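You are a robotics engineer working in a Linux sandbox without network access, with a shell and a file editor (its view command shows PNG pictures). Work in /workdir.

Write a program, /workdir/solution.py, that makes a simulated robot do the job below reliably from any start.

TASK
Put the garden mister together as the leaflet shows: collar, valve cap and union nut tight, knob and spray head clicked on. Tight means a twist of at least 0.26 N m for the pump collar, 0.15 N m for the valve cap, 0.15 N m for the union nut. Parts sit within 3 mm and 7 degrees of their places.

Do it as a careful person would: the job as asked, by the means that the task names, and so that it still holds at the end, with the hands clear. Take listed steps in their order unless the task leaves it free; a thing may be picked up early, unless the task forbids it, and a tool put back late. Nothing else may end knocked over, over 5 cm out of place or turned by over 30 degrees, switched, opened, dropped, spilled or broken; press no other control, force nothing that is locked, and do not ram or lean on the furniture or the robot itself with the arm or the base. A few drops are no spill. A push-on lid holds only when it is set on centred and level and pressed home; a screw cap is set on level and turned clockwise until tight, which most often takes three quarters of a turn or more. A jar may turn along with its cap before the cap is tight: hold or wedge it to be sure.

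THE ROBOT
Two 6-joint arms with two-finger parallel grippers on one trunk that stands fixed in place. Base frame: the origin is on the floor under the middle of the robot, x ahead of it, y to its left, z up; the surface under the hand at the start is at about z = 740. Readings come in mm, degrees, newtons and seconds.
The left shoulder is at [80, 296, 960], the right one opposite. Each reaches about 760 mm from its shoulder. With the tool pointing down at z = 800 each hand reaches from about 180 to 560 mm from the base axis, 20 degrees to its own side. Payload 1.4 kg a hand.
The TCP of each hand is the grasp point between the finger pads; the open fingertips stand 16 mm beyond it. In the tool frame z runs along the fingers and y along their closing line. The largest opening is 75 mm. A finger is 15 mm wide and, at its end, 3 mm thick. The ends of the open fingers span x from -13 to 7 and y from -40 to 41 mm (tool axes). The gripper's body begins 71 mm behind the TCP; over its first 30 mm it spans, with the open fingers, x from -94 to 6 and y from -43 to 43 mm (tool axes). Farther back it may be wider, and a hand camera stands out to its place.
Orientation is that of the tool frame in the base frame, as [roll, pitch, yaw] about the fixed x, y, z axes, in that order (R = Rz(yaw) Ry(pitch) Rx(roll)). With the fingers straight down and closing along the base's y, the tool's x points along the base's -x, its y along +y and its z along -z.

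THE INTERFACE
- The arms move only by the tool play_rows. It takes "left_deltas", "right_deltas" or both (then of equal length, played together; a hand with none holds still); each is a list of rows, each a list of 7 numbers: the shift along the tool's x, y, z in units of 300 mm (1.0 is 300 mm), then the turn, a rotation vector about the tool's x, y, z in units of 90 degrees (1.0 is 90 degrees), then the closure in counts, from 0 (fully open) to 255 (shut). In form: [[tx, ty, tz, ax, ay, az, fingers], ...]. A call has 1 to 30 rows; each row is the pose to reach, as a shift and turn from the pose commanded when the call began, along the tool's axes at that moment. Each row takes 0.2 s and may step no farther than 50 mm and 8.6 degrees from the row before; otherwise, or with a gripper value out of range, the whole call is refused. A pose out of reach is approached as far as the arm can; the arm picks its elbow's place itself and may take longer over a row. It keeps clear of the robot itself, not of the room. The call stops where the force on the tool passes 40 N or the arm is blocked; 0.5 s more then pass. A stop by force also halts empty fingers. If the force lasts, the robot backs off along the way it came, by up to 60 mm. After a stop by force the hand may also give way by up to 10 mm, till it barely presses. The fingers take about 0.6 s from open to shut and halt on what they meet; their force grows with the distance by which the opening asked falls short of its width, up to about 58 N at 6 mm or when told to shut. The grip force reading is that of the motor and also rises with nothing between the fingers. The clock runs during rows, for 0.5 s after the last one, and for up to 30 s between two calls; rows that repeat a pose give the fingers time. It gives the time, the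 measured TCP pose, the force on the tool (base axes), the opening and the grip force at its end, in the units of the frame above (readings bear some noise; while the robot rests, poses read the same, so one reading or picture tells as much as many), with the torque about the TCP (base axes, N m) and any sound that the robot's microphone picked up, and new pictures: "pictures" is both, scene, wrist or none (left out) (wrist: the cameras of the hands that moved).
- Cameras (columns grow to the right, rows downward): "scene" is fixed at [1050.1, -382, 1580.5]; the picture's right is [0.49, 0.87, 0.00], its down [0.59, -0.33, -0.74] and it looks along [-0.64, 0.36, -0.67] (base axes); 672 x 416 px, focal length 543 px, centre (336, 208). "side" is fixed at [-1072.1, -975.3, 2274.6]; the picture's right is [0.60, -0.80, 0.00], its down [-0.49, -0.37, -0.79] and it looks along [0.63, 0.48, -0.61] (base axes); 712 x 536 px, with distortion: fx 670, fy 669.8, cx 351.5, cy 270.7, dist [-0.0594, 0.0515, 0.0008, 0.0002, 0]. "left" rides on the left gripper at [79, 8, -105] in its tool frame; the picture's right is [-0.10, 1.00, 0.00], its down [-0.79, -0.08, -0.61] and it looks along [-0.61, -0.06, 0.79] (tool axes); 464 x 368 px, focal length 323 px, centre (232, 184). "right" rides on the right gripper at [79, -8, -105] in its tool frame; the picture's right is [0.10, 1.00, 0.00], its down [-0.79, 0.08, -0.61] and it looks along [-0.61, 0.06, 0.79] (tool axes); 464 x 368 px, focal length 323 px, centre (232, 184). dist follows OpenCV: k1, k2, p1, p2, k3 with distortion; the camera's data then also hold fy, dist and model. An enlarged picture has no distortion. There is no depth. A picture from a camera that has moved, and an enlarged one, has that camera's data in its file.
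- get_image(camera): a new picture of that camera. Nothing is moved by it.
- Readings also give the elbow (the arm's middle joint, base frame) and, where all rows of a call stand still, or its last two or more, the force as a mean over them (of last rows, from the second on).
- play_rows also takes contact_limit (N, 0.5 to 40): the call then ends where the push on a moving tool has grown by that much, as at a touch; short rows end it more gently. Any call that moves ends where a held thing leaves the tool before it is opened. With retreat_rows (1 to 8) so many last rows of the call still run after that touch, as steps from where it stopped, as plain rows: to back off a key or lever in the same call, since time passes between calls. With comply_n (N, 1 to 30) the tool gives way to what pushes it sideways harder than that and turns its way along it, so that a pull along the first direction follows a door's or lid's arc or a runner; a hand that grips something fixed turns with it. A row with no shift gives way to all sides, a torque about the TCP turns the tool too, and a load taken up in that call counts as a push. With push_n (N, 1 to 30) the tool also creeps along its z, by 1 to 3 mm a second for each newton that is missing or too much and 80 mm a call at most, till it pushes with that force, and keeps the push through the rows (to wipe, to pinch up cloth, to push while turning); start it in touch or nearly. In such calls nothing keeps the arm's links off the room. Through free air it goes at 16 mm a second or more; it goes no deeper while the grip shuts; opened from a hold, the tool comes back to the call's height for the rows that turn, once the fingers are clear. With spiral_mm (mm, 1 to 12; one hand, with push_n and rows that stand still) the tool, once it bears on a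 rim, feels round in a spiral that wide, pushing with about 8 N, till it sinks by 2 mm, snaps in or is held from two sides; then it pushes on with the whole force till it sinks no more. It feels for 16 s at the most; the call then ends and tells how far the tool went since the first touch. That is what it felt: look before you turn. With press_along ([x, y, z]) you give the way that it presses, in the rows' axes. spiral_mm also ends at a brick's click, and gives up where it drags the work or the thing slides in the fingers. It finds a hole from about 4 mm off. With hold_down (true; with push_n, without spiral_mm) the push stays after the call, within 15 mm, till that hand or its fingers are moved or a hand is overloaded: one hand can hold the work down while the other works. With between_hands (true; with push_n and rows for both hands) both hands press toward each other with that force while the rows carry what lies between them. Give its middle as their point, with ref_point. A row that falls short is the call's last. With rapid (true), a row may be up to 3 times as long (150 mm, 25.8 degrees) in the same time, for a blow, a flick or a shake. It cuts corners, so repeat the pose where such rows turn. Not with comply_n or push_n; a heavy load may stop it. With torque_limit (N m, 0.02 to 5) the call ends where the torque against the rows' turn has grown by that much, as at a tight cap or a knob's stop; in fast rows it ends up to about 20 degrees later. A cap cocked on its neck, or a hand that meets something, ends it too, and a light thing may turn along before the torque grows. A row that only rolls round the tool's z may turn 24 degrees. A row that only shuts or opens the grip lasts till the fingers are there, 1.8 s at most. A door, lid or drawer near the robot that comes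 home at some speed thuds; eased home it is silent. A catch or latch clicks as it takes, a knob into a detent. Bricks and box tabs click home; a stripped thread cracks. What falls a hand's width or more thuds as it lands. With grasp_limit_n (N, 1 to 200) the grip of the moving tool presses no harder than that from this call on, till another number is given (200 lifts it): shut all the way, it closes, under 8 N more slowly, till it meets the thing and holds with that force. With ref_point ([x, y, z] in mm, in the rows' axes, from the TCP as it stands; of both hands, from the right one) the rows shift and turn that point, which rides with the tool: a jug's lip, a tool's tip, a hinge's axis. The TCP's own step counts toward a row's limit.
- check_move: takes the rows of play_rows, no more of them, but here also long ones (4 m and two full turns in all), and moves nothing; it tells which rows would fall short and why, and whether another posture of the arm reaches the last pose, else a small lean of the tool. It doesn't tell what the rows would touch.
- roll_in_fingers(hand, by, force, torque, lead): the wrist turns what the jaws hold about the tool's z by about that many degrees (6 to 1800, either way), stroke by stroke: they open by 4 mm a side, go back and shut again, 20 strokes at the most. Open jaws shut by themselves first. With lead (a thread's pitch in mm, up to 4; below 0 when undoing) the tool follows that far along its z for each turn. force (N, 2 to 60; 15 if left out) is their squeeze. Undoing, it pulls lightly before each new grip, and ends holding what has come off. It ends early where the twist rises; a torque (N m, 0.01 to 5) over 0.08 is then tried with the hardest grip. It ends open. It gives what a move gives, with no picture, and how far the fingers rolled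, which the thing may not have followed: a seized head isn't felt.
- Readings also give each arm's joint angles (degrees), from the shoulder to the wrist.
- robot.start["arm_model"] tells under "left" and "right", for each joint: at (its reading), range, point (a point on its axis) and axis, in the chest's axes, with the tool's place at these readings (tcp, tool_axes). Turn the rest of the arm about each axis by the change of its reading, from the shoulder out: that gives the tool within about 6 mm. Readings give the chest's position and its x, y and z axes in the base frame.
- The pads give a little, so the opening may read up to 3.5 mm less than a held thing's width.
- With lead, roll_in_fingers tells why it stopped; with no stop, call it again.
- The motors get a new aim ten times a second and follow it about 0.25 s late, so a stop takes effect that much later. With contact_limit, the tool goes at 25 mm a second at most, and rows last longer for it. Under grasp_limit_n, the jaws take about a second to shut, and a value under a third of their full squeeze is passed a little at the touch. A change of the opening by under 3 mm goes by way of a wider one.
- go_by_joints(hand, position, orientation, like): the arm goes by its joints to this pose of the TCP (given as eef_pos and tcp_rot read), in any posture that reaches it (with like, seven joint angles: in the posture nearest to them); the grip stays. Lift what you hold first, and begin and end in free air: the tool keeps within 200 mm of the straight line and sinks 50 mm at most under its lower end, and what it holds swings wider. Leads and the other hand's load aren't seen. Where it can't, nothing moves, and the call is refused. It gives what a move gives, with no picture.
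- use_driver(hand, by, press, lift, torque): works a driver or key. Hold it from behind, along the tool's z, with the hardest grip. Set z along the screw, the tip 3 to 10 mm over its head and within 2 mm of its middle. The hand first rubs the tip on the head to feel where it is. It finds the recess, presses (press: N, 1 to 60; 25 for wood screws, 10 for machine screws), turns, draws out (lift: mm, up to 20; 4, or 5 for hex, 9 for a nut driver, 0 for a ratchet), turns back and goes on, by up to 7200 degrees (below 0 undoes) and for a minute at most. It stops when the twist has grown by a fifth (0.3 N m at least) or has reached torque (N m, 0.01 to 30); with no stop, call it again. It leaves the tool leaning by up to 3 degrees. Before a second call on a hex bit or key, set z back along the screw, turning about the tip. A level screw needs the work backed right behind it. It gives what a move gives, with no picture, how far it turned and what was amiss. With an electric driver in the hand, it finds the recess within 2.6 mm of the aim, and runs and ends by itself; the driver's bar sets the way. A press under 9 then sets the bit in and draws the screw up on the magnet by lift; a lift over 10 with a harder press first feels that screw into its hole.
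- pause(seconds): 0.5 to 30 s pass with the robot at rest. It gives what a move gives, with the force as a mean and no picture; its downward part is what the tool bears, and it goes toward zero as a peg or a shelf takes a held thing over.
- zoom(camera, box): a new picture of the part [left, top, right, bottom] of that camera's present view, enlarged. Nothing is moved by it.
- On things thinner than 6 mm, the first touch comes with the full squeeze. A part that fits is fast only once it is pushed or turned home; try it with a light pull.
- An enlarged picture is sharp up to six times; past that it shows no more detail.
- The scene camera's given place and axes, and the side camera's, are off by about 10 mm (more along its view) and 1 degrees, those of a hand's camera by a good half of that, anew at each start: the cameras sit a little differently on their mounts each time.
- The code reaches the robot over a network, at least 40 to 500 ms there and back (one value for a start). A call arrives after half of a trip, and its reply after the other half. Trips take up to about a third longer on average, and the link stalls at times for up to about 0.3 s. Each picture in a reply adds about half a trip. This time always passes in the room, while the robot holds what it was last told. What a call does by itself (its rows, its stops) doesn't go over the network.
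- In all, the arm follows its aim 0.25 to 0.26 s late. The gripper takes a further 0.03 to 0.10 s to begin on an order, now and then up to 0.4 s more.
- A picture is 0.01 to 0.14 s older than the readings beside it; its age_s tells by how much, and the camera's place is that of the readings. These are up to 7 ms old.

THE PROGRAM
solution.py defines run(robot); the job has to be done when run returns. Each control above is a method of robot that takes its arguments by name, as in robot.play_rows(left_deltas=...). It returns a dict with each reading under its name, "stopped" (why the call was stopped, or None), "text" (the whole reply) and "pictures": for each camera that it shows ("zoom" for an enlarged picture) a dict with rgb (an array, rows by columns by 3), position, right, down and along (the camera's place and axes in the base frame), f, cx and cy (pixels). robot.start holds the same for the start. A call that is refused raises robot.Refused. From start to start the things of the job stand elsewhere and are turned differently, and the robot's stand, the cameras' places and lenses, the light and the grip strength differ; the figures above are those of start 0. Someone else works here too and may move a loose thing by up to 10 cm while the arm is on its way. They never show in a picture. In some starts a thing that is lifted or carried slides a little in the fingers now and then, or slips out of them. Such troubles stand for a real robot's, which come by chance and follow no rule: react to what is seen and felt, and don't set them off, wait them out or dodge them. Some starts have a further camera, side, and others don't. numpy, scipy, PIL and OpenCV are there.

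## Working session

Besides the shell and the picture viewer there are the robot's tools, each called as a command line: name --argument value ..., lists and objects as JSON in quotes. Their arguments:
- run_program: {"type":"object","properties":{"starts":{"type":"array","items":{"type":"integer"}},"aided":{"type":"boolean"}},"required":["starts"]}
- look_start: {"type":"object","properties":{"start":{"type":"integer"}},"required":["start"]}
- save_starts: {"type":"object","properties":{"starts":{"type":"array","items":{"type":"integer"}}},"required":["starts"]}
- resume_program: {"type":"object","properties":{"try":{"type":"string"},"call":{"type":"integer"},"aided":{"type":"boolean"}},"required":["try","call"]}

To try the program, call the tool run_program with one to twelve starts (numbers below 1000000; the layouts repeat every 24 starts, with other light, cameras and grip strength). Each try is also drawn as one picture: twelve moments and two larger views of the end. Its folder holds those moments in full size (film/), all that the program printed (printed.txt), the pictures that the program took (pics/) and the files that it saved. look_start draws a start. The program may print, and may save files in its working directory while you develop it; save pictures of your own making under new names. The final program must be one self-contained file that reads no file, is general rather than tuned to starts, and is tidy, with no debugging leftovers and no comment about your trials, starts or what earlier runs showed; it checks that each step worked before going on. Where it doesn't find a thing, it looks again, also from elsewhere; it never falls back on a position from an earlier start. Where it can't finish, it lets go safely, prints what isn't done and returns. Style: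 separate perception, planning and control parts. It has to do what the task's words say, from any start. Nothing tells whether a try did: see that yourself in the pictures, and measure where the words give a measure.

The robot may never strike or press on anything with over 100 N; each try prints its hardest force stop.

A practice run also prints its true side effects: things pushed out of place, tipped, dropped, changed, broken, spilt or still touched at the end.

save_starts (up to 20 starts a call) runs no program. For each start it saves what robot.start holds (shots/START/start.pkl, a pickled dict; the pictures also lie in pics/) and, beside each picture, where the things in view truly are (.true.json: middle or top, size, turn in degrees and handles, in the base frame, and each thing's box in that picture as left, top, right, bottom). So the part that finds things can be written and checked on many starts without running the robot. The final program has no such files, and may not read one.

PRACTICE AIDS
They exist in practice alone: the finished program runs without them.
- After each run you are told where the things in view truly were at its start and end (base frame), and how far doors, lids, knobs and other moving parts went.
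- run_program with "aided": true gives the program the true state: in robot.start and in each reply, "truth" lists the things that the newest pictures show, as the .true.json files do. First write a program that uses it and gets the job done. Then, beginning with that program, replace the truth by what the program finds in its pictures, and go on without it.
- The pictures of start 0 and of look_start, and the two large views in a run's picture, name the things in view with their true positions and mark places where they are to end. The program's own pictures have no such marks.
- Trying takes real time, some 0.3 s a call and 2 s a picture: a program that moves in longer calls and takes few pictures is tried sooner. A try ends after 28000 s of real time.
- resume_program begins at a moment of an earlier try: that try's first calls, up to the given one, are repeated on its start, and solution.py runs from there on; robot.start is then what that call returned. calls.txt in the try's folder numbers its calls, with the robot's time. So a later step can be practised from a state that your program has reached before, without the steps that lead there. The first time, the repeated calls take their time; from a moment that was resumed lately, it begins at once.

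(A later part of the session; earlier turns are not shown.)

```bash
cd /workdir && cat src/e_detect.py src/l_look.py
```

```text
# ======================================================================================
# Perception: finding loose parts
# ======================================================================================

WORK_AREA = np.array([[230, -720], [900, 720]])
COLOURS = ("red", "orange", "brass", "green", "white", "black", "steel")


def foot_level(kind):
    """The tank stands on the table, a loose part either there or in a tray."""
    return TABLE_Z if kind is TANK else (TABLE_Z + TRAY_Z) / 2


def ramp(value, zero, one):
    return np.clip((value - zero) / (one - zero), 0, 1)


def colour_maps(view):
    """For each colour, how well each pixel fits it."""
    red, green, blue = np.log(view.image + 8).transpose(2, 0, 1)
    warm, cool = red - green, blue - green
    light = np.maximum(np.maximum(red, green), blue)
    around = cv2.medianBlur(np.uint8(light * 45), 61) / np.float32(45)
    neutral = ramp(abs(warm - 0.05), 0.4, 0.2) * ramp(abs(cool + 0.03), 0.4, 0.22)
    glitter = np.sqrt(cv2.GaussianBlur((light - cv2.GaussianBlur(light, (0, 0), 2)) ** 2, (0, 0), 2))
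    return np.stack([
        ramp(warm, 0.35, 0.7) * ramp(cool, -0.7, -0.4),
        ramp(cool, -0.45, -0.8) * ramp(warm, -0.05, 0.1),
        ramp(cool - 0.3 * warm, -0.15, -0.55) * ramp(warm, -0.3, -0.1),
        ramp(warm + 1.5 * cool, -0.25, -0.6) * ramp(warm, -0.15, -0.35),
        neutral * ramp(light - around, -0.7, -0.2),
        ramp(light - around, -0.05, -0.45) * ramp(abs(warm), 0.55, 0.3) * ramp(abs(cool), 0.55, 0.3),
        ramp(glitter, 0.04, 0.14) * ramp(warm, 0.5, 0.25) * ramp(cool, -0.5, -0.25)])


@lru_cache(maxsize=None)
def template(kind, elevation_deg):
    """Points on the edges, on the faces and around a part's round shape, as seen from +x at that elevation."""
    elevation = elevation_deg * DEG
    eye = kind.centre + 350 * np.array([np.cos(elevation), 0, np.sin(elevation)])
    body = Body([(kind.shape, pose())], pose())
    points, tangents = body.outline(eye, 2)
    keep = np.linspace(0, len(points) - 1, 70).astype(int)
    angles = (np.arange(8) + 0.5) * np.pi / 4
    spots = np.concatenate([r * heading(angles) + z * UP for r, z, _ in kind.colours])
    colours = np.repeat([COLOURS.index(c) for _, _, c in kind.colours], len(angles))
    seen = ~body.blocks(eye, spots)
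    aside = unit(np.cross(tangents, eye - points))
    around = np.concatenate([points + side * 6 * aside for side in (-1, 1)])
    for shift in (0, 4, -4):
        around = around[~body.blocks(eye, 2 * (around + shift * unit(around - kind.centre)) - eye)]
    around = around[np.linspace(0, len(around) - 1, 24).astype(int)]
    return points[keep], tangents[keep], spots[seen], colours[seen], around


def possible_turns(T):
    """The ways in which a part that is not round can be turned about its axis. A lying one rests on its nozzle."""
    poses = T @ pose(rot=about(2, np.arange(0, 360, 3) * DEG))
    return poses if abs(T[2, 2]) > 0.95 else np.array(
        [min(poses[side * poses[:, 2, 1] > 0], key=lambda U: abs(U[2, 0] + 0.15)) for side in (-1, 1)])


class Finder:
    """Scores places on the table by how well a part there would explain a picture's edges and colours."""

    def __init__(self, view):
        self.view, self.colours, self.edges = view, colour_maps(view), view.widened_edge_maps(3)
        self.clutter = self.edges.mean(0, keepdims=True)
        coarse = np.stack(np.meshgrid(*(np.arange(3.0, n, 4) for n in view.size)), -1)
        clear = view.shows(view.eye + 260 * view.rays(coarse.reshape(-1, 2))).reshape(coarse.shape[:2])
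        self.clear = cv2.resize(np.uint8(clear), tuple(view.size), interpolation=cv2.INTER_NEAREST)

    def mean(self, maps, layers, pixels):
        """Mean of the maps over each row of pixels; what cannot be seen counts for a little less."""
        x, y = np.moveaxis(np.clip(pixels + 0.5, 0, self.view.size - 1).astype(int), -1, 0)
        clear = self.clear[y, x]
        return (maps[layers, y, x] * clear).sum(-1) / np.maximum(clear.sum(-1), 0.8 * clear.shape[-1])

    def facing(self, kind, middles, axis):
        """Poses of a part with its middle at some points, its axis along a direction and its x towards the camera."""
        aside = unit(np.cross(axis, self.view.eye - middles))
        return pose(middles - kind.centre[2] * axis, np.stack(np.broadcast_arrays(np.cross(aside, axis), aside, axis), -1))

    def score(self, kind, middles, axis):
        view, scores, poses = self.view, np.zeros(len(middles)), self.facing(kind, middles, axis)
        elevations = np.rint(np.arcsin(unit(view.eye - middles) @ axis) / DEG / 8).astype(int) * 8
        for elevation in np.unique(elevations):
            points, tangents, spots, colours, around = template(kind, elevation)
            group = np.flatnonzero(elevations == elevation)
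            colour = self.mean(self.colours, colours, view.project(apply(poses[group], spots)))
            group, colour = group[colour > 0.3], colour[colour > 0.3]
            pixels, ahead = (view.project(apply(poses[group], p)) for p in (points, points + tangents))
            edges = self.mean(self.edges, direction_bins(ahead - pixels), pixels)
            pixels = view.project(apply(poses[group], around))
            if kind.colours[0][2] != "white":
                colour -= 0.6 * self.mean(self.colours, colours[0], pixels)
            scores[group] = np.sqrt(np.maximum(colour, 0)) * (edges - 0.5 * self.mean(self.clutter, 0, pixels))
        return scores

    def best_turn(self, kind, T):
        """The pose and score of a part that is not round, turned about its axis so that its extras and marks fit best."""
        view = self.view
        poses = possible_turns(T)
        spots = np.array([m[:3] for m in kind.marks], float)
        colours = np.array([COLOURS.index(m[3]) for m in kind.marks])
        scores = sum(self.mean(self.colours, c, view.project(apply(poses, spots[colours == c])))
                     for c in np.unique(colours)) / 4
        for i in np.flatnonzero(scores > 0.5 * scores.max()):
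            points, tangents = Body(kind.extras, poses[i]).outline(view.eye, 5)
            pixels = view.project(points)
            scores[i] += self.mean(self.edges, direction_bins(view.project(points + tangents) - pixels), pixels)
        return poses[scores.argmax()], scores.max()

    def handle_score(self, T):
        """Above zero if the handle of a tank at T shows, below if it fails to, and zero if it is hidden."""
        points = apply(T, np.array([mark[:3] for mark in TANK.marks if mark[3] == "green"], float))
        x, y = self.view.project(points[self.view.shows(points, [Body([(Block(TANK_HULL), pose())], T)])]).astype(int).T
        return (self.colours[COLOURS.index("green"), y, x] - 0.35).sum() / len(points)

    def find(self, kind, near, within, floor=None, count=3, tilt=0.0):
        """The best places as (score, pose) for a part that rests on a floor at some tilt."""
        view, lies = self.view, 0 < tilt < np.pi
        rays = view.rays(np.stack(np.meshgrid(*(np.arange(1.0, n, 2 + lies) for n in view.size)), -1).reshape(-1, 2))
        height = (floor or foot_level(kind)) + kind.clearing(tilt, kind.centre[2])
        depth = (height - view.eye[2]) / np.minimum(rays[:, 2], -1e-3)
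        middles = view.eye + depth[:, None] * rays
        keep = (depth > 60) & (depth < 650) & ((middles[:, :2] > WORK_AREA[0]) & (middles[:, :2] < WORK_AREA[1])).all(1)
        keep &= np.linalg.norm(middles[:, :2] - near[:2], axis=1) < within
        yaws = np.arange(0, 2 * np.pi, 5 / max(kind.centre[2], kind.radius)) if lies else np.zeros(1)
        middles, axes, found = middles[keep], np.sin(tilt) * heading(yaws) + np.cos(tilt) * UP, []
        scores = np.array([self.score(kind, middles, axis) for axis in axes])
        while len(found) < count and (score := scores.max(initial=0)) > 0.2:
            axis, middle = (options[i] for options, i in zip((axes, middles), np.argwhere(scores == score)[0]))
            T = self.facing(kind, middle, axis)
            T, turn_score = self.best_turn(kind, T) if kind.marks else (T, score)
            found.append((np.sqrt(score * turn_score), T))
            scores[:, np.linalg.norm(middles - middle, axis=1) < 2 * kind.radius] = 0
        return sorted(found, key=lambda f: -f[0])


TRAY_SIZE, TRAY_RIM_Z = np.array([330.0, 260.0]), 753.0
TRAY_RIM = [(Block(box(np.array([-length, length]) / 2, (width / 2 - 6, width / 2), (0, TRAY_RIM_Z - TABLE_Z))),
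             pose(rot=about(2, i * np.pi / 2))) for i, (length, width) in enumerate([TRAY_SIZE, TRAY_SIZE[::-1]] * 2)]
LEAFLET_WIDTH = 420.0
LEAFLET = Block([(x, side * LEAFLET_WIDTH / 2, z) for side in (-1, 1) for x, z in ((0, 0), (185, 236), (185, 0))])


def find_furniture(finders, tank):
    """Poses of the two trays and of the leaflet's lower edge, from where the table's blue is covered."""
    cell = 3.0
    x, y = np.meshgrid(np.arange(100, 1000, cell), np.arange(-780, 780, cell), indexing="ij")
    ground = np.stack([x, y, np.full_like(x, 747)], -1)
    blueness = {hand: np.full(x.shape, np.nan) for hand in HANDS}
    for finder in finders:
        view = finder.view
        pixels = view.project(ground).astype(np.float32)
        seen = (cv2.remap(finder.clear, pixels, None, cv2.INTER_NEAREST) > 0) & (unit(view.eye - ground)[..., 2] > 0.45)
        colour = np.log(cv2.remap(view.image, pixels, None, cv2.INTER_LINEAR) + 8)
        blueness[view.hand][seen] = np.fmax(blueness[view.hand], colour[..., 2] - colour[..., 0])[seen]
    covered = np.fmin(*(2 * ramp(b - np.nanpercentile(b[(x > 330) & (abs(y) < 560)], 70), -0.15, -0.4) - 1
                        for b in blueness.values()))
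    covered = np.nan_to_num(covered).astype(np.float32)

    def best_place(half_size, allowed, open_back=False):
        found = []
        offsets = np.stack(np.meshgrid(*[np.arange(-85, 86) * cell] * 2, indexing="ij"), -1)
        for yaw in np.arange(-16, 17) * DEG:
            local = offsets @ about(2, yaw)[:2, :2]
            outside = (abs(local) - half_size).max(-1)
            kernel = -np.sign(outside) * (abs(outside) < 18) * (local[..., 0] < (0 if open_back else np.inf))
            scores = np.where(allowed, cv2.filter2D(covered, -1, np.float32(kernel), borderType=cv2.BORDER_CONSTANT), -1e9)
            found.append((scores.max(), pose([x.flat[scores.argmax()], y.flat[scores.argmax()], TABLE_Z], about(2, yaw))))
        return max(found, key=lambda f: f[0])[1]

    trays = [best_place(TRAY_SIZE / 2, (side * (y - tank[1]) > 150) & (x < 700)) for side in (1, -1)]
    leaflet = best_place([50, LEAFLET_WIDTH / 2], (x > tank[0] + 130) & (abs(y - tank[1]) < 200), open_back=True)
    return trays, leaflet @ pose([-50, 0, 0])


# ======================================================================================
# Control: moving about and looking for things
# ======================================================================================

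# Stances (azimuth, reach, height, turn) from which the two hand cameras cover the table between them.
SURVEY = ((30, 200, 960, -30), (30, 260, 1000, -55), (15, 380, 960, -30), (0, 440, 1000, -30), (0, 320, 960, -55),
          (0, 380, 960, 80), (15, 440, 1000, 0))
FURTHER_VIEWS = ((-15, 440, 960, -55), (45, 320, 1000, -80), (0, 200, 1000, 30), (0, 440, 1000, 0), (-30, 330, 1000, -20),
                 (0, 210, 950, -60), (35, 330, 960, 20))


class Mover:
    """Takes the arms from place to place along planned routes."""

    def __init__(self, link, scene):
        self.link, self.scene = link, scene
        self.loads = dict.fromkeys(HANDS)
        self.on_tank = None  # the hand that holds the tank

    def cloud(self, hand, joints=None):
        """Points all over an arm and what it holds."""
        arm, load, joints = self.scene.arms[hand], self.loads[hand], self.link.joints(hand) if joints is None else joints
        held = [apply(arm.tool(joints) @ load.grip, load.kind.cloud[::4])] if load else []
        return np.concatenate([arm_cloud(arm, joints, self.link.opening(hand))] + held)

    def room(self, hand, without=()):
        return Room(self.scene, without, self.cloud(other(hand)))

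    def travel(self, hand, goal):
        """Goes to joint angles; the other arm makes way if it has to."""
        if abs(goal - self.link.joints(hand)).max() < 0.7 * DEG:
            return
        load = self.loads[hand] and load_corners(self.loads[hand].kind, self.loads[hand].grip)
        solids = Solids(hand, max(self.link.opening(hand), self.link.wanted_opening(hand)), load)
        if not self.loads[other(hand)] and self.on_tank != other(hand) and np.any(goal != parked(hand)):
            way = np.linspace(self.link.joints(hand), goal, 8)
            if (self.room(hand).clearance(solids, way) < Room(self.scene).clearance(solids, way)).any():
                self.park(other(hand))
        start = self.link.joints(hand)
        route = plan_route(self.room(hand), solids, start, goal, load is not None)
        if not self.link.swing({hand: route}):
            if self.link.crowded:
                self.turn_back(hand, np.array([start, *route]))
            raise Trouble(f"the {hand} arm was stopped on its way")
        self.link.aims[hand] = self.link.joints(hand)

    def turn_back(self, hand, stops):
        """Returns from somewhere on a route to its start."""
        away = np.linalg.norm(stops - self.link.joints(hand), axis=1)
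        leg = (away[:-1] + away[1:] - np.linalg.norm(np.diff(stops, axis=0), axis=1)).argmin()
        self.link.swing({hand: stops[leg::-1]})

    def park(self, hand):
        self.travel(hand, parked(hand))

    def grips(self, hand, width):
        """Whether the shut fingers have something of that width between them."""
        return max(width - 5, 1.5) < self.link.opening(hand) < width + 3

    def let_go(self, hand, opening):
        self.link.let_up(hand)
        self.link.grip(hand, min(opening, FULL_OPENING))
        self.loads[hand] = None

    def withdraw(self, hand):
        self.link.slide(hand, backed(self.link.aim(hand)))

    def lift(self, hand, height):
        self.link.let_up(hand)
        return self.link.slide(hand, shifted(self.link.aim(hand), height * UP), step=10)


class Observer:
    """Looks for the parts and keeps the scene up to date."""

    def __init__(self, link, scene, mover):
        self.link, self.scene, self.mover = link, scene, mover
        self.finders = []   # of the pictures of the last look around
        self.followed = []  # hints of fallen parts that were believed; they may be why a search has to be repeated

    def survey(self):
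        link, scene, finders = self.link, self.scene, self.finders
        for place in SURVEY:
            if not link.swing({hand: [scene.arms[hand].joints(stance(hand, *place))] for hand in HANDS}):
                raise Trouble("an arm was stopped while looking around")
            for hand in HANDS:
                picture = link.view(hand).picture
                if place is SURVEY[0]:
                    views = [View(p, hand, None, link.given_mount[hand]) for p in (picture, link.first_pictures[hand])]
                    scene.arms[hand].mount = fit_mount(views, link.opening(hand))
                    link.set_opening(hand, 3)
                finders.append(Finder(link.as_view(hand, picture)))
        hints = [hint for finder in finders for hint in hints_in(finder, KINDS)]
        calibrate(scene, finders, hints)
        missing = self.confirm(unexplained(hints, Body([(LEAFLET, pose())], scene.leaflet)), KINDS)
        for kind in missing:
            scene.forget(kind)
        scene.solve()
        missing = self.search(missing)
        if TANK in missing:
            raise Trouble("the tank is nowhere to be seen")
        self.search(missing, fallen=True)
        if TUBE in scene.loose:
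            scene.socket_tray = min(scene.trays, key=lambda T: distance(T, scene.loose[TUBE].pose)[0])

    def inspect(self, hand, kind, T, prior):
        """A good sighting of a part near T in an enlarged picture, or None."""
        points = kind.cloud[kind.cloud[:, 2] > TANK_TOP + 1] if kind is TANK else kind.cloud
        view = self.link.closeup(hand, apply(T, points), 4 + 2 * np.sqrt(prior[0, 0]))
        screens = [k.body(U) for k, U in self.scene.poses().items() if k is not kind and (k is TANK or k in self.scene.fitted)]
        screens += [Body(TRAY_RIM, tray) for tray in self.scene.trays]
        seen = view and sight(view, Body(self.scene.mister().pieces, T) if kind is TANK and self.scene.fitted else kind.body(T),
                              prior, [] if kind is TANK else screens)
        return seen if convincing(seen, kind) else None

    def inspect_leaning(self, hand, kind, T):
        """The same for a part that may lean. With that much freedom, only a very good fit counts."""
        seen = self.inspect(hand, kind, T, leaning_prior(kind, T)) if kind not in (TANK, SPRING) else None
        return seen if seen and seen.quality > 0.56 * kind.clarity and seen.weak_side > 0.3 else None

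    def locate(self, hand, kind, T):
        """The pose of a loose part that should be at T, as this hand's camera has it. If it is not there, it counts as lost."""
        for doubt in (3.5, 9):
            prior = resting_prior(kind, T, doubt)
            if seen := self.inspect(hand, kind, T, prior):
                found = fuse(T, prior, [seen])[0]
                if distance(T, found)[0] < 12:
                    self.scene.note(kind, seen)
                return levelled(found, T, kind.centre) if stands(T) else found
        if seen := self.inspect_leaning(hand, kind, T):
            return seen.pose
        self.scene.lose(kind, T[:3, 3] if T[2, 2] > 0.95 else self.scene.lost_at)
        raise Trouble(f"the {kind.name} is not where it was")

    def check_load(self, hand):
        """Measures how a held part lies in the fingers, in which it may have slid."""
        load, tool = self.mover.loads[hand], self.link.tool(hand)
        T, found = tool @ load.grip, []
        view = self.link.closeup(hand, apply(T, load.kind.cloud), 10)
        lever = carry(apply(tool, PINCH), T[:3, 3]) @ np.kron(np.eye(2), tool[:3, :3])
        for doubts, handicap in ((GRIP_DOUBT, 0), (SLIDE_DOUBT, 0.08)):
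            prior = lever @ np.diag(np.square(doubts)) @ lever.T
            seen = view and sight(view, load.kind.body(T), prior)
            if convincing(seen, load.kind):
                found.append((seen.quality - handicap, fuse(T, prior, [seen])[0], handicap > 0))
        _, T, slid = max(found, key=lambda f: f[0], default=(0, T, True))
        load.grip, load.slid = invert(tool) @ T, load.slid or slid
        return load

    def face(self, hand, port):
        """Brings a free hand's camera to where it sees the top of a port. Returns whether there is such a place."""
        ring = apply(self.scene.tank, self.scene.top_ring(port))
        if not self.mover.loads[other(hand)]:
            self.mover.park(other(hand))
        joints = plan_viewpoint(self.mover.room(hand), hand, ring.mean(0), [ring], [self.scene.mister()])
        if joints is not None:
            self.link.set_opening(hand, 3)
            self.mover.travel(hand, joints)
        return joints is not None

    def find_tank(self):
        for hand in HANDS:
            if not self.mover.loads[hand] and self.face(hand, NECK) and self.follow_tank(hand) is not None:
                return
        self.search([TANK], self.scene.tank[:3, 3])

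    def follow_tank(self, hand):
        """Finds the mister, ever farther from its last place. Returns its pose as this hand's camera has it, or None."""
        close = spread(4, 0.4 * DEG, 1.5, 3 * DEG)
        for prior in (close, spread(8, 0.4 * DEG, 1.5, 10 * DEG), spread(35, 0.4 * DEG, 1.5, 5 * DEG)):
            if seen := self.inspect(hand, TANK, self.scene.tank, prior):
                T = fuse(self.scene.tank, prior, [seen])[0]
                if prior is not close and (closer := self.inspect(hand, TANK, T, close)):
                    T = fuse(T, close, [closer])[0]
                elif prior is not close and seen.quality < 0.5:
                    continue
                self.scene.place(TANK, pose([*apply(T, 135 * UP)[:2], TABLE_Z], T[:3, :3]))
                return T
        return None

    def spring_is_around_pin(self, hand, tank):
        """Whether the red pin shows above the spring and is hidden lower down."""
        points = apply(tank, [VALVE, 0, 0] + np.outer(np.r_[133:138:0.25, 147:150:0.15], UP))
        view = self.link.closeup(hand, points, 12)
        if not view or not view.shows(points).all():
            return True
        x, y = view.project(points).round().astype(int).T
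        low, high = np.array_split(colour_maps(view)[COLOURS.index("red"), y, x], 2)
        return low.mean() < 0.85 and high.mean() > 0.6

    def find_on_mister(self, hand, step, above_seat):
        """The pose on the tank of a part that should be about so far above its seat, or None if it does not show there."""
        tank = self.follow_tank(hand)
        if tank is None:
            return None
        kind, T, prior = step.kind, tank @ step.place(above_seat), spread(0.9, 0.7 * DEG, 3, 6 * DEG if step.kind.marks else 1e-3)
        if kind is SPRING and not self.spring_is_around_pin(hand, tank):
            T, prior = tank @ step.place(11), spread(4, 3 * DEG, 2, 1e-3)
        rest = Body(self.scene.mister(without=kind).pieces, tank)
        points = apply(T, kind.cloud)
        view = self.link.closeup(hand, points[points[:, 2] > TABLE_Z + TANK_TOP + 10], 8)
        for prior, least in [(prior, 0.39)] + [(leaning_prior(kind, T), 0.56 * kind.clarity)] * (kind is not SPRING):
            seen = view and sight(view, kind.body(T), prior, [rest])
            if seen and seen.quality > least:
                return invert(tank) @ fuse(T, prior, [seen])[0]
        return None

    def seats(self, hand, step, above_seat):
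        """Yields the poses in which a part shows on the mister: to a hand from where it is, then from new places."""
        for looker, from_here in ((hand, True), (other(hand), False), (hand, False)):
            if from_here or self.face(looker, step.port):
                seat = self.find_on_mister(looker, step, above_seat)
                if seat is not None:
                    yield seat

    def examine(self, hint):
        """The best sighting in a close look at a hint, which may have the part the wrong way round.

        The spray head only counts with its nozzle in view, as nothing else tells how it is turned.
        """
        kind, lies, found = hint.kind, abs(hint.pose[2, 2]) < 0.95, []
        for turn in (0, np.pi) if kind.marks or lies else (0,):
            T = turned(hint.pose, turn * UP, hint.middle)
            for T in possible_turns(T) if lies and kind.marks else [T]:
                prior = picture_prior(hint.view, kind, T, 1 * DEG) if stands(T) else resting_prior(kind, T, 4)
                seen = self.inspect(hint.view.hand, kind, T, prior)
                found += [seen] if seen and seen.share > 0.5 and (stands(T) or seen.weak_side > 0.24) else []
        if not found and stands(hint.pose) and hint.score > 0.42:
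            found = filter(None, [self.inspect_leaning(hint.view.hand, kind, hint.pose)])
        found = [seen for seen in found if kind is not HEAD or len(nozzle_matches(seen)) > 45]
        best = max(found, key=lambda seen: seen.quality, default=None)
        return self.right_way_round(best) if best and kind is TANK else best

    def right_way_round(self, seen):
        """The tank's ports look much alike from either end, so the handle has a say in which sighting is right."""
        T = turned(seen.pose, np.pi * UP, seen.pose[:3, 3])
        against = sum(finder.handle_score(T) - finder.handle_score(seen.pose) for finder in self.finders)
        reverse = self.inspect(seen.view.hand, TANK, T, picture_prior(seen.view, TANK, T, 0.4 * DEG))
        return reverse if 0.2 * against > seen.quality - (reverse.quality if reverse else 0.3) else seen

    def confirm(self, hints, kinds):
        """Takes a close look at the likeliest hints and places the parts that bear it. Returns the other kinds."""
        scene, tries = self.scene, dict.fromkeys(kinds, 0)
        for kind, T in scene.poses().items():
            hints = hints if kind in kinds else left_open(hints, kind, T)
        while hints := [hint for hint in hints if tries.get(hint.kind, 9) < 4 and hint.score > 0.33]:
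            best = likeliest(hints, 15)
            kind, rivals = best.kind, [hint for hint in hints if hint.rivals(best)]
            self.mover.travel(best.view.hand, best.view.joints)
            seen = max(filter(None, map(self.examine, rivals)), key=lambda seen: seen.quality, default=None)
            hints = [hint for hint in hints if hint not in rivals]
            tries[kind] += 1
            if seen:
                shift, turn = distance(scene.loose[kind].pose, seen.pose) if kind in scene.loose else (np.inf, 0)
                if shift > 20 or kind.marks and turn > 20 * DEG:
                    scene.forget(kind)
                    scene.place(kind, seen.pose)
                scene.note(kind, seen)
                self.followed += [] if stands(best.pose) and best.floor < TRAY_RIM_Z else [best]
                hints = left_open(hints, kind, scene.loose[kind].pose)
                del tries[kind]
        return list(tries)

    def search(self, kinds, near=None, fallen=False):
        """Looks for parts from one stance after another, at first only around a place where they may be.

        Returns the kinds that are still missing.
        """
        link, scene, self.finders = self.link, self.scene, []
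        stances = [(hand, scene.arms[hand].joints(stance(hand, *place))) for place in FURTHER_VIEWS + SURVEY for hand in HANDS]
        rounds = [(stances, np.zeros(3), np.inf)]
        if near is not None:
            def off_view(hand, joints):
                local = apply(invert(scene.camera(hand, joints)), near)
                return np.linalg.norm(unit(local) - [0, -0.3, 0.95]) + np.linalg.norm(local) / 600
            stances = sorted(stances + [(hand, link.joints(hand)) for hand in HANDS], key=lambda s: off_view(*s))
            rounds = [(stances[:4], near, 125), (stances, near, np.inf)]
        for stances, *region in rounds:
            for hand, joints in stances:
                if kinds and not self.mover.loads[hand]:
                    link.set_opening(hand, 3)
                    self.mover.travel(hand, joints)
                    finder = Finder(link.view(hand))
                    self.finders.append(finder)
                    hints = hints_in(finder, kinds, *region, scene.tank if fallen else None)
                    hints += mister_hints(finder, scene, *region) if TANK in kinds else []
                    hints = [hint for hint in hints if not any(map(hint.rivals, self.followed))]
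                    kinds = self.confirm(unexplained(hints, Body([(LEAFLET, pose())], scene.leaflet)), kinds)
        scene.solve()
        return kinds
```

```bash
cd /workdir && cat src/f_scene.py src/p_job.py dev/h.py
```

```text
# ======================================================================================
# Perception: the map of the parts, and the arms' errors that go with it
# ======================================================================================


@dataclass(eq=False)
class Landmark:
    """A loose part at one place: x, y, z of its foot and its turn, and its attitude if it has fallen over."""

    kind: Kind
    state: np.ndarray
    attitude: np.ndarray

    @property
    def pose(self):
        return pose(self.state[:3], about(2, self.state[3]) @ self.attitude)


class Measurement:
    """A sighting in the camera's own axes, with weights that allow for the play in the arm."""

    def __init__(self, landmark, sighting):
        view = sighting.view
        self.landmark, self.hand, self.joints = landmark, view.hand, view.joints
        self.pose = invert(view.camera) @ sighting.pose
        to_camera = np.kron(np.eye(2), view.camera[:3, :3].T)
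        covariance = invert(sighting.information + invert(spread(100, 1)))
        self.offset = to_camera @ covariance @ sighting.pull
        ray = self.pose[:3, 3]
        play = spread(0.7 + 0.002 * np.linalg.norm(ray), 0.5 * DEG)
        play[:3, :3] += 0.008 ** 2 * np.outer(ray, ray)
        self.weights = invert(np.linalg.cholesky(to_camera @ covariance @ to_camera.T + play))


class Scene:
    """Where the loose parts stand. Every sighting also sharpens the models of the arms."""

    def __init__(self):
        self.arms = {hand: ArmModel(hand) for hand in HANDS}
        self.loose = {}
        self.measurements = []
        self.trays, self.socket_tray, self.leaflet = [], None, None
        self.fitted = {}
        self.lost_at = None
        self.arm_margin = 26.0  # the gap to keep between the arms; it grows where the robot wants more

    def tray_level(self, point):
        return TRAY_Z if any((abs(apply(invert(T), point[:3])[:2]) < TRAY_SIZE / 2).all() for T in self.trays) else TABLE_Z

    def floor(self, point):
        """The height of the tank, tray or table under a point."""
        on_tank = point[2] > TABLE_Z + TANK_TOP / 2 and (abs(apply(invert(self.tank), point)[:2]) < [100, 60]).all()
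        return TABLE_Z + TANK_TOP if on_tank else self.tray_level(point)

    def overhang(self, points):
        """How far points lie outside of what is sure to be table: it reaches at least from tray to tray."""
        corners = np.concatenate([apply(T, box(*np.outer(TRAY_SIZE, [-0.5, 0.5]), [0])) for T in self.trays])
        sides = ConvexHull(corners[:, :2]).equations
        return (points[..., :2] @ sides[:, :2].T + sides[:, 2]).max(-1)

    def place(self, kind, T):
        turn = bearing(T[:3, 0]) if kind.marks else 0
        self.loose[kind] = Landmark(kind, np.append(T[:3, 3], turn), np.eye(3) if stands(T) else about(2, -turn) @ T[:3, :3])

    @property
    def tank(self):
        return self.loose[TANK].pose

    def poses(self):
        """All parts that are not in a hand, by kind."""
        return {**{kind: mark.pose for kind, mark in self.loose.items()},
                **{kind: self.tank @ seat for kind, seat in self.fitted.items()}}

    def mister(self, without=None):
        """The tank with what has been fitted to it."""
        return Body(TANK.body(pose()).pieces + [(shape, seat @ T) for kind, seat in self.fitted.items() if kind is not without
                                                for shape, T in kind.body(pose()).pieces], self.tank)

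    def top_ring(self, port, below=np.inf):
        """Points, in the tank's axes, just around the highest rim at a port."""
        shapes = [(kind.shape, seat[2, 3]) for kind, seat in self.fitted.items() if abs(seat[0, 3] - port) < 5]
        rims = np.concatenate([shape.profile + [0, height] for shape, height in shapes + [(PORTS[port], 0)]])
        rims = rims[rims[:, 1] < below]
        top = rims[:, 1].max()
        return [port, 0, top + 0.5] + rims[rims[:, 1] > top - 2, 0].max() * heading(np.arange(12) * np.pi / 6)

    def lose(self, kind, near):
        self.loose.pop(kind, None)
        self.lost_at = near

    def forget(self, kind):
        """Drops a part from the map, with the measurements that may not have been of it."""
        mark = self.loose.pop(kind, None)
        self.measurements = [m for m in self.measurements if m.landmark is not mark]

    def note(self, kind, sighting):
        """Keeps the sighting of a part that stands on the table."""
        mark = self.loose[kind]
        if stands(mark.pose) and mark.state[2] < TRAY_Z + 15:
            self.measurements.append(Measurement(mark, sighting))

    def camera(self, hand, joints):
        return self.arms[hand].tool(joints) @ self.arms[hand].mount

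    def solve(self, rounds=4, views=()):
        """Adjusts the arms' errors and the landmarks to all measurements, giving outliers little weight."""
        data = self.measurements
        marks = list(dict.fromkeys(m.landmark for m in data))
        mark_of = np.array([marks.index(m.landmark) for m in data])
        hand_of = np.array([HANDS.index(m.hand) for m in data])
        joints, seen, offsets, weights = (np.array([getattr(m, key) for m in data])
                                          for key in ("joints", "pose", "offset", "weights"))
        errors, states = np.array([self.arms[h].errors for h in HANDS]), np.array([m.state for m in marks])
        spreads = [[50, 50, 0.6 if self.trays or m.kind is TANK else 2.2, 0.2 if m.kind.marks else 1e-4] for m in marks]
        stiffness = np.concatenate([ArmModel.ERROR_SPREAD] * 2 + spreads) ** -2.0
        floors = np.array([self.tray_level(m.state) if self.trays else foot_level(m.kind) for m in marks])

        def residuals(errors, states):
            cameras = np.empty((len(data), 4, 4))
            for i, arm in enumerate(self.arms.values()):
                cameras[hand_of == i] = arm.tool(joints[hand_of == i], errors[i]) @ arm.mount
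            expected = invert(cameras) @ pose(states[:, :3], about(2, states[:, 3]))[mark_of]
            return np.einsum("nij,nj->ni", weights, twist_between(seen, expected) - offsets)

        for _ in range(rounds):
            r, rows = residuals(errors, states), np.arange(len(data))
            J = np.zeros((len(data), 6, len(stiffness)))
            for i, nudge in enumerate(np.eye(errors.shape[1]) * 1e-5):
                J[rows, :, hand_of * len(nudge) + i] = (residuals(errors + nudge, states) - r) * 1e5
            for i, nudge in enumerate(np.eye(4) * 1e-5):
                J[rows, :, errors.size + mark_of * 4 + i] = (residuals(errors, states + nudge) - r) * 1e5
            misfit = (r ** 2).sum(1)
            trust = np.repeat(1 / (1 + misfit / max(9, 2 * np.median(misfit))), 6)
            J = J.reshape(len(trust), -1)
            off = np.append(errors - ArmModel.USUAL_ERRORS, np.outer(states[:, 2] - floors, [0, 0, 1, 0]))
            step = np.linalg.solve((J.T * trust) @ J + np.diag(stiffness), -J.T @ (trust * r.ravel()) - stiffness * off)
            errors = errors + step[:errors.size].reshape(errors.shape)
            states = states + step[errors.size:].reshape(states.shape)
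        for arm, e in zip(self.arms.values(), errors):
            arm.errors = e
        for mark, state in zip(marks, states):
            mark.state = state
        for view in views:
            view.move_to(self.camera(view.hand, view.joints))


def picture_prior(view, kind, T, doubt):
    """The covariance of a pose that was read off this picture, with the camera's pose in doubt by that angle."""
    centre = apply(T, kind.centre)
    ray = centre - view.eye
    prior = spread(0.004 * np.linalg.norm(ray), doubt, spin=4 * DEG if kind.marks else 1e-3)
    prior[:3, :3] += (0.01 + 0.6 * doubt) ** 2 * np.outer(ray, ray)
    lever = carry(centre, T[:3, 3])
    return lever @ prior @ lever.T


def resting_prior(kind, T, shift):
    """The covariance of a pose on a floor. A fallen part may have rolled, or lean on something."""
    if stands(T):
        return spread(shift, 0.5 * DEG, 0.5 + shift / 2, 1.2 * shift * DEG if kind.marks else 1e-3)
    lever = carry(apply(T, kind.centre), T[:3, 3])
    return lever @ spread(shift, min(shift, 3) * DEG, 1 + shift / 2, 1.2 * shift * DEG) @ lever.T


def leaning_prior(kind, T):
    """The covariance of the pose of a part that may be up on a rim with one side."""
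    lever = carry(apply(T, kind.centre), T[:3, 3])
    return lever @ spread(3, 5 * DEG, 2.5) @ lever.T


class Hint:
    """A place where one picture suggests a part. It follows the picture's camera when that is corrected."""

    def __init__(self, kind, score, view, T):
        self.kind, self.score, self.view, self.first_pose, self.local = kind, score, view, T, invert(view.camera) @ T
        self.floor = T[2, 3] - kind.clearing(tilt_of(T), 0)

    @property
    def middle(self):
        ray = self.view.camera[:3, :3] @ apply(self.local, self.kind.centre)
        return self.view.eye + ray * (apply(self.first_pose, self.kind.centre) - self.view.eye)[2] / ray[2]

    @property
    def pose(self):
        T = levelled(self.view.camera @ self.local, self.first_pose, self.kind.centre)
        return shifted(T, self.middle - apply(T, self.kind.centre))

    def rivals(self, hint):
        """Whether another hint reads the same spot, seen from the same place, as the same kind of part."""
        rays = unit(np.array([self.middle, hint.middle]) - self.view.eye)
        return (hint.kind is self.kind and np.linalg.norm(hint.view.eye - self.view.eye) < 10
                and np.linalg.norm(rays[0] - rays[1]) < self.kind.radius / 250)


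def hints_in(finder, kinds, near=np.zeros(3), within=np.inf, tank=None):
    """Hints of parts that stand on the table. Given the tank's pose, also of fallen ones, there and on the tank."""
    places = [(near, within, None)] + ([] if tank is None else [(tank[:3, 3], 95, TABLE_Z + TANK_TOP)])
    return [Hint(kind, score, finder.view, T) for kind in kinds for tilt in ([0] if tank is None else kind.rests)
            for place in places for score, T in finder.find(kind, *place, tilt=tilt * DEG)
            if score > 0.3 and np.linalg.norm((T[:3, 3] - near)[:2]) < within + kind.height]


def mister_hints(finder, scene, near, within):
    """Hints of the tank by a part that covers its neck."""
    hints = []
    for kind in [kind for kind in (COLLAR, BARREL, SEAL) if kind in scene.fitted][:1]:
        height = scene.fitted[kind][2, 3]
        for score, T in finder.find(kind, near, within, TABLE_Z + height):
            T, turn_score = finder.best_turn(TANK, shifted(T, -height * UP))
            hints.append(Hint(TANK, np.sqrt(score * turn_score), finder.view, T))
    return hints


def unexplained(hints, body, cloud=np.zeros((0, 3))):
    """The hints that neither lie behind a body nor within the footprint of its points."""
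    return [hint for hint in hints if not body.blocks(hint.view.eye, hint.middle[None])[0]
            and (np.linalg.norm((cloud[cloud[:, 2] > hint.floor + 3] - hint.middle)[:, :2], axis=1) > 7).all()]


def likeliest(hints, radius):
    """The hint that most speaks for. The spring glints like many things, so it comes last."""
    middles = np.array([hint.middle for hint in hints])
    kinds, views = (np.array([id(getattr(hint, key)) for hint in hints]) for key in ("kind", "view"))
    ranges = np.linalg.norm(middles - [hint.view.eye for hint in hints], axis=1)
    weights = np.array([max(hint.score - (0.5 if hint.kind is TANK else 0.3), 0.01) ** 2 * (0.05 if hint.kind is SPRING else 1)
                        for hint in hints]) * ramp(ranges, 850, 200).clip(0.02)
    agree = (np.linalg.norm(middles - middles[:, None], axis=-1) < radius) & (kinds == kinds[:, None])
    return hints[(sum((agree * weights)[:, views == view].max(1) for view in np.unique(views)) + weights).argmax()]


def left_open(hints, kind, T):
    """The hints that still count once a part is known to be at T. What seems to lie on the tank may be a part beyond it."""
    def mistaken(hint):
        beyond = 3 * hint.middle - 2 * hint.view.eye
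        return kind is not TANK and hint.floor >= TRAY_RIM_Z and kind.body(T).blocks(hint.view.eye, beyond[None])[0]

    hints = [hint for hint in hints if hint.kind is not kind and not mistaken(hint)]
    return unexplained(hints, kind.body(T), apply(T, kind.cloud))


def note_everywhere(scene, kind, finders, radius, doubt):
    """Notes a placed part in all pictures that show it."""
    for finder in finders:
        for score, T in finder.find(kind, scene.loose[kind].state, radius, count=1):
            if score > (0.6 if kind is TANK else 0.35 + 0.003 * radius):
                seen = sight(finder.view, kind.body(T), picture_prior(finder.view, kind, T, doubt))
                if seen and seen.quality > 0.4:
                    scene.note(kind, seen)


def calibrate(scene, finders, hints):
    """Fits the arms' errors to the likeliest places of the parts, and finds the furniture."""
    for radius, doubt in ((45, 3 * DEG), (18, 1 * DEG)):
        scene.loose, scene.measurements, rest = {}, [], hints
        while rest:
            best = likeliest(rest, radius)
            scene.place(best.kind, best.pose)
            note_everywhere(scene, best.kind, finders, radius, doubt)
            rest = left_open(rest, best.kind, best.pose)
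        if TANK not in scene.loose or len(scene.measurements) < 8:
            raise Trouble("too few parts show in the pictures")
        scene.solve(10, [finder.view for finder in finders])
        scene.trays, scene.leaflet = find_furniture(finders, scene.loose[TANK].state)
        hints = unexplained(hints, Body([(LEAFLET, pose())], scene.leaflet))
    scene.socket_tray = scene.trays[1]


GRIP_DOUBT = np.r_[2, 0.4, 2, np.array([0.7, 3, 0.7]) * DEG]  # of a part in the fingers, as a twist in the tool's axes
SLIDE_DOUBT = np.r_[5, 1.5, 5, np.array([5, 12, 9]) * DEG]


class Alignment:
    """How a held part truly lies to a spot on the mister.

    The unknowns are three twists: of the holding arm and of the watching arm about the spot, and of the part in the
    fingers about its foot. Each camera ties the held part to the mister across its line of sight.
    """

    def __init__(self, hand, spot, kind, grip, slid):
        self.hand, self.spot, self.kind, self.first_grip = hand, spot, kind, grip
        to_part = np.kron(np.eye(2), grip[:3, :3].T) @ carry(PINCH, grip[:3, 3])
        in_fingers = to_part @ np.diag(np.square(GRIP_DOUBT)) @ to_part.T
        in_fingers[5, 5] += (3 * DEG if kind.marks else 0) ** 2
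        self.doubts = [spread(3.5, 0.4 * DEG, 2, 1.2 * DEG)] * 2 + [in_fingers]
        self.state, self.covariance = np.zeros(18), np.zeros((18, 18))
        self.loosen(1, 1, 2 if slid else 1)

    def loosen(self, *shares):
        """Goes on from what is known now, with these shares of the first doubt added to the three twists."""
        self.covariance = self.covariance + block_diag(*(share ** 2 * doubt for share, doubt in zip(shares, self.doubts)))
< truncated lines 291-373 >
...k, self.scene)
        self.observer = Observer(self.link, self.scene, self.mover)
        self.fitter, self.screwer = Fitter(self.observer), Screwer(self.observer)
        self.done = []
        self.hand = HANDS[0]  # the one that was last at work
        self.takings = 0      # how often the present part has been taken

    def find(self, step):
        """Looks for a lost part. One that was lost over its port may have dropped into its place."""
        scene, port = self.scene, apply(self.scene.tank, [step.port, 0, 0])
        over_port = scene.lost_at is not None and np.linalg.norm((scene.lost_at - port)[:2]) < 25
        if over_port and next(self.observer.seats(self.hand, step, step.set_on), None) is not None:
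            scene.fitted[step.kind] = step.place(step.set_on)
        elif self.observer.search([step.kind], scene.lost_at, fallen=True):
            raise Trouble(f"the {step.kind.name} is nowhere to be seen")

    def take(self, step):
        plan = plan_taking(self.scene, step, choosy=not self.takings)
        if not plan or self.takings > 8:
            raise Trouble(f"there is no way to bring the {step.kind.name} to the mister")
        self.hand = plan.hand
        if isinstance(plan, Raking):
            self.fitter.rake(step.kind, plan)
        else:
            self.fitter.pick(step, plan)
        self.takings += 1

    def deliver(self, step):
        planner, load = CarryPlanner(self.scene, step), self.observer.check_load(self.hand)
        goal = planner.placing(self.hand, load) if load.final else None
        if goal is None:
            self.put_down(planner)
        elif self.fitter.fit(step, self.hand, goal[:3, :3]):
            self.done.append(step)

    def put_down(self, planner):
        goal = planner.putting_down(self.hand, self.mover.loads[self.hand])
        if goal is None:
            raise Trouble(f"there is no place to put the {planner.kind.name} down")
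        self.fitter.put_down(self.hand, goal)

    def check_seat(self, step):
        """Looks at a part on the mister. If it has come off, or sits badly and can be taken again, it counts as loose."""
        scene, kind, seat = self.scene, step.kind, None
        above_seat = scene.fitted[kind][2, 3] - step.seat
        for seat in self.observer.seats(self.hand, step, above_seat):
            if sits_well(step, seat, above_seat):
                return
        if step.twist and above_seat < step.rest - 0.5:
            if seat is not None and seat[2, 3] > step.seat + above_seat + 2.5:
                scene.fitted[kind] = step.place(min(seat[2, 3] - step.seat, step.rest - 1))
                raise Trouble(f"the {kind.name} has not gone down its thread")
        elif self.takings < 3 and (seat is not None or not self.observer.search([kind], scene.tank[:3, 3], fallen=True)):
            del scene.fitted[kind]
            scene.lost_at = apply(scene.tank, [step.port, 0, 0])
            if seat is not None:
                scene.place(kind, scene.tank @ seat)
            raise Trouble(f"the {kind.name} does not sit in its place")

    def finish(self, step):
        self.check_seat(step)
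        if step.twist:
            self.hand = self.screwer.screw(step)
            self.check_seat(step)
        self.done.append(step)

    def advance(self, step):
        if self.mover.loads[self.hand]:
            self.deliver(step)
        elif step.kind in self.scene.fitted:
            self.finish(step)
        elif step.kind in self.scene.loose:
            self.take(step)
        else:
            self.find(step)

    def recover(self, regrip):
        """Notices a part that has left the fingers, and looks for the tank if that may be to blame."""
        hand, load = self.hand, self.mover.loads[self.hand]
        if load:
            load.final = load.final and not regrip
            self.link.stay(hand, 4)
            if not self.mover.grips(hand, load.width):
                self.scene.lose(load.kind, np.append(apply(self.link.tool(hand) @ load.grip, load.kind.centre)[:2], TABLE_Z))
                self.mover.let_go(hand, load.width + 9)
        if load or self.scene.fitted.keys() - {step.kind for step in self.done}:
            self.observer.find_tank()

    def complete(self, step):
        self.takings, self.scene.lost_at = 0, None
        for attempt in range(ATTEMPTS):
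            try:
                if attempt:
                    self.recover(regrip=attempt == ATTEMPTS // 2 + 1)
                while step not in self.done:
                    self.advance(step)
                return
            except (Trouble, self.link.robot.Refused) as trouble:
                print(f"Trouble: {trouble}.")
        raise Trouble(f"the {step.kind.name} could not be fitted")

    def stand_down(self, step):
        """Puts down what is still held and takes both arms away."""
        if self.mover.loads[self.hand]:
            self.put_down(CarryPlanner(self.scene, step))
        for hand in (self.hand, other(self.hand)):
            self.mover.park(hand)


def run(robot):
    job, step = Job(robot), STEPS[0]
    try:
        job.observer.survey()
        for step in STEPS:
            job.complete(step)
    except (Trouble, robot.Refused) as trouble:
        print(f"Giving up: {trouble}.")
    try:
        job.stand_down(step)
    except (Trouble, robot.Refused) as trouble:
        print(f"The arms could not be cleared away: {trouble}.")
    left = [step.kind.name for step in STEPS if step not in job.done]
    print(f"Not done: {', '.join(left)}." if left else "The mister is put together.")

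# ---------------- dev harness ----------------
import pickle, sys, time, os, io, traceback
np.set_printoptions(suppress=True, linewidth=200, precision=1)
G = globals(); LOG = open('log.txt', 'w'); OV = []
def log(*a):
    print(f'[{D.n}]', *a, file=LOG, flush=True)
class D: step = None; n = 0; robot = None; truth = {}; fit = None; pics = 0
class Spy:
    def __init__(s, r): s.r = r; s.start = r.start; s.Refused = r.Refused
    def __getattr__(s, name):
        f = getattr(s.r, name)
        def g(**k):
            D.n += 1; r = f(**k)
            for t in r.get('truth') or []:
                o = D.truth.get(t['name']); D.truth[t['name']] = t
                if o and 'tray' not in t['name'] and 'centre' in t and np.linalg.norm(np.subtract(o['centre'], t['centre'])) > 5 and not (D.step and t['name'].endswith(D.step.kind.name) and any(D.fit.mover.loads.values())):
                    log('MOVED', t['name'], o['centre'], '->', t['centre'], 'tilt', t.get('tilt'))
            extra = [l for l in r['text'].split('\n') if not any(l.startswith(p) for p in ('left_', 'right_', 'clock', 'chest', 'pics', 'truth'))]
            if name == 'play_rows' and (r['stopped'] or any(w in r['text'] for w in ('reach', 'sound', 'heard', 'body', 'click', 'thud', 'crack'))): log('  !!', r['stopped'], [l[:150] for l in extra if 'allow a turn' not in l and 'stopped in' not in l])
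            return r
        return g
def _names():
    out = {id(k): ('kind', i) for i, k in enumerate(KINDS)}; out.update({id(k): ('step', i) for i, k in enumerate(STEPS)})
    out.update({id(v): ('g', n) for n, v in G.items() if isinstance(v, type) and v.__module__ == Scene.__module__}); return out
class Pk(pickle.Pickler):
    def persistent_id(s, o):
        if o is D.robot: return ('robot', 0)
        return s.names.get(id(o))
class Up(pickle.Unpickler):
    def persistent_load(s, p): return D.robot if p[0] == 'robot' else KINDS[p[1]] if p[0] == 'kind' else STEPS[p[1]] if p[0] == 'step' else G[p[1]]
def checkpoint(tag, *extra):
    b = io.BytesIO(); p = Pk(b); p.names = _names(); p.dump((D.n, D.fit, extra)); open(f'ck_{tag}.pkl', 'wb').write(b.getvalue()); log('checkpoint', tag)
def restore(path):
    D.n, D.fit, extra = Up(open(path, 'rb')).load(); return extra
def tru(kind):
    t = [t for n, t in D.truth.items() if n.endswith(kind.name)]
    return t and (t[0]['centre'], t[0]['foot_top_z'], t[0]['yaw'], t[0]['tilt']) or ()
def overlay(view, bodies, text):
    im = (255 * (np.clip(view.image, 0, 255) / 255.) ** 0.7).astype(np.uint8)
    for b, scr, col in bodies:
        for u in view.project(visible_outline(view, b, scr, 5)[0]): cv2.circle(im, tuple(int(x) for x in np.round(u)), 1, col, -1)
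    im = np.ascontiguousarray(im[::-1, ::-1]); cv2.putText(im, text, (2, 16), 0, .55, (0, 0, 0), 3); cv2.putText(im, text, (2, 16), 0, .55, (255, 255, 0), 1)
    os.makedirs('ov', exist_ok=True); D.pics += 1; cv2.imwrite(f'ov/{D.n:04d}_{D.pics % 10}.jpg', im[..., ::-1])
def _wrap(cls, name):
    def deco(f):
        old = getattr(cls, name); setattr(cls, name, lambda *a, **k: f(old, *a, **k))
    return deco
_sight = sight; LAST = []
def sight(view, body, prior, screens=()):
    s = _sight(view, body, prior, screens); LAST.append((view, body, screens, s)); del LAST[:-4]; return s
def draw_last(n, text):
    L = LAST[-n:]
    if not L: return
    q = ' '.join(f'{s.quality:.2f}/{s.share:.1f}' if s else 'none' for *_, s in L)
    overlay(L[0][0], [(Body(b.pieces, s.pose if s else b.pose), scr, c) for (v, b, scr, s), c in zip(L, ((0, 255, 0), (255, 0, 255)))], f'{D.n} {text} {q}'); return q
@_wrap(Observer, 'inspect')
def _(old, s, hand, kind, T, prior):
    LAST.clear(); r = old(s, hand, kind, T, prior); log('inspect', hand, kind.name, T[:3, 3], draw_last(1, kind.name), twist_between(T, r.pose)[:3] if r else 'REJECT'); return r
@_wrap(Alignment, 'take_in')
def _(old, s, label, views, mister, tool):
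    LAST.clear(); r = old(s, label, views, mister, tool); k = np.tile([1, 1, 1, 1 / DEG, 1 / DEG, 1 / DEG], 3); x = s.state * k; L = list(LAST); q = []
    for v, f in zip(views, r): LAST[:] = [l for l in L if l[0] is v]; q += [v.hand, draw_last(2, str(label)[:5]), 'MISS' * int((f < 0).any())]
    log(' align', str(label)[:5], *q, x[:6], x[6:12], x[12:]); return r
def peek(*kinds): D.truth and D.robot.get_image(camera='scene'); log('truth', *[(k.name, tru(k)) for k in kinds])
def feel(hand, tag=''):
    r = D.fit.link.reply; log('  feel', tag, 'F', np.array(r[hand + '_force']), 'M', np.round(r[hand + '_wrist_torque'], 2).tolist(), 'w', r[hand + '_width'], 'g', r[hand + '_grasp_force'])
@_wrap(Insertion, 'sink')
def _(old, s, height):
    d = s.alignment.doubt(s.link.tool(s.hand)); r = old(s, height); feel(s.hand, f'sink {height:.0f} short {r:.1f} doubt {d:.2f}'); return r
@_wrap(Insertion, 'watch')
def _(old, s, gate):
    d = s.alignment and s.alignment.doubt(s.link.tool(s.hand)); old(s, gate); log('WATCH', s.kind.name, s.lookers, d and round(d, 2))
@_wrap(Link, 'twist')
def _(old, s, hand, centre):
    r = old(s, hand, centre); log(f'   twist {r:.2f} yaw {bearing(s.tool(hand)[:3, 1]) / DEG:.0f} F', s.force(hand), s.pushes[hand]); return r
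def begin(robot, ck=None):
    D.robot = Spy(robot)
    for t in robot.start.get('truth') or []: D.truth[t['name']] = t
    if ck:
        extra = restore(ck); L = D.fit.link; L.reply = robot.start
        if not hasattr(L, 'pushes'): L.aims = {x: L.joints(x) for x in HANDS}; L.pushes = {x: np.zeros(3) for x in HANDS}
        return extra
    D.fit = Job(D.robot); return ()
def guarded(f):
    def run(robot):
        try: f(robot)
        except Exception: log(traceback.format_exc()); print(traceback.format_exc()[-100:])
    return run
@_wrap(Link, 'grip')
def _(old, s, hand, opening, **k):
    r = old(s, hand, opening, **k)
    if k: log('  grip', hand, r, k, s.reply[hand + '_grasp_force'], s.force(hand))
    return r
@_wrap(Observer, 'find_on_mister')
def _(old, s, hand, step, up):
    LAST.clear(); r = old(s, hand, step, up); q = draw_last(1, 'seat'); t = tru(step.kind)
    log('SEAT', step.kind.name, q, None if r is None else (r[:3, 3] - step.place()[:3, 3]), 'true', t and round(t[1][0] - 740 - step.seat, 1), t and t[3], '' if r is None or not step.kind.marks or not t else (round(bearing(r[:3, 0]) / DEG), tru(TANK) and t[2] - tru(TANK)[2])); return r
@_wrap(Screwer, 'turn')
def _(old, s, th, stroke):
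    n = len(th.twists); r = old(s, th, stroke); log(' turned', round(r / DEG), 'to go', round(th.to_go / DEG), np.round(th.twists[n:], 2).tolist(), f'idle {np.percentile(th.idle, 70):.2f}', 'pin', s.link.force(other(stroke.hand))); return r
@_wrap(Link, 'press')
def _(old, s, hand, force):
    r = old(s, hand, force)
    if force > 6: log('  press', hand, force, r, s.force(hand), s.tool(hand)[:3, 3])
    return r
_pg = plan_taking
def plan_taking(scene, step, choosy):
    t = time.time(); g = _pg(scene, step, choosy); T = scene.loose[step.kind].pose
    log('=====', step.kind.name, g and (g.hand, round(np.arccos(-g.tool[2,2]) / DEG), round(np.arcsin(g.tool[2,1]) / DEG), round(float(g.score), 1), getattr(g, 'final', 'RAKE')),
        'at', apply(T, step.kind.centre), 'tilt', round(tilt_of(T) / DEG), 'true', tru(step.kind), f'{time.time() - t:.0f}s'); return g
@_wrap(Observer, 'examine')
def _(old, s, hint):
    r = old(s, hint); log('  hint', hint.kind.name, f'{hint.score:.2f}', hint.middle, 'tilt', round(tilt_of(hint.pose) / DEG), '->', r and (round(r.quality, 2), apply(r.pose, hint.kind.centre), round(tilt_of(r.pose) / DEG))); return r
@_wrap(Observer, 'search')
def _(old, s, kinds, *a, **k):
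    t = time.time(); n = D.n; r = old(s, kinds, *a, **k)
    if kinds: log('SEARCH', [x.name for x in kinds], 'missing', [x.name for x in r], D.n - n, 'calls', f'{time.time() - t:.0f}s', 'true', tru(kinds[0]))
    return r
@_wrap(Fitter, 'put_down')
def _(old, s, hand, T):
    log('PUTDOWN', hand, T[:3, 3], 'tilt', round(tilt_of(T) / DEG)); old(s, hand, T)
@_wrap(Observer, 'check_load')
def _(old, s, hand):
    LAST.clear(); g = s.mover.loads[hand].grip; r = old(s, hand); d = r.grip @ invert(g)
    log(' load', r.kind.name, draw_last(2, 'load'), apply(d, PINCH) - PINCH, rotation_vector(d[:3, :3]) / DEG, 'w', s.link.opening(hand), 'true', tru(r.kind)); return r
_init = Trouble.__init__
def _ti(s, *a): _init(s, *a); log('TROUBLE', *a, D.step and tru(D.step.kind))
Trouble.__init__ = _ti
@_wrap(Job, 'complete')
def _(old, s, step):
    D.step = step; t = time.time(); old(s, step); log('DONE', step.kind.name, f'{time.time() - t:.0f}s', 'clock', s.link.reply.get('clock'), 'tank', tru(TANK)[::2], (peek(step.kind, TANK) or '') if step.clicks else ''); checkpoint(step.kind.name.split()[-1])
@_wrap(Job, '__init__')
def _(old, s, robot):
    for t in robot.start.get('truth') or []: D.truth[t['name']] = t
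    D.robot = robot if isinstance(robot, Spy) else Spy(robot); old(s, D.robot); D.fit = s
@_wrap(Observer, 'survey')
def _(old, s):
    old(s); log('missing', [k.name for k in KINDS if k not in s.scene.loose], 'tank', tru(TANK)[::2]); checkpoint('survey')
run = guarded(run)
@_wrap(Screwer, 'take_hold')
def _(old, s, h):
    t0 = tru(TANK)[::2]; old(s, h); T = h.tool
    if D.truth: peek()
    log('HOLD', h.hand, f'H{bearing(T[:3,2])/DEG:.0f}' if h.grips else f'P{h.score}', 'w', s.link.opening(h.hand), s.link.force(h.hand), t0, tru(TANK)[::2])
```

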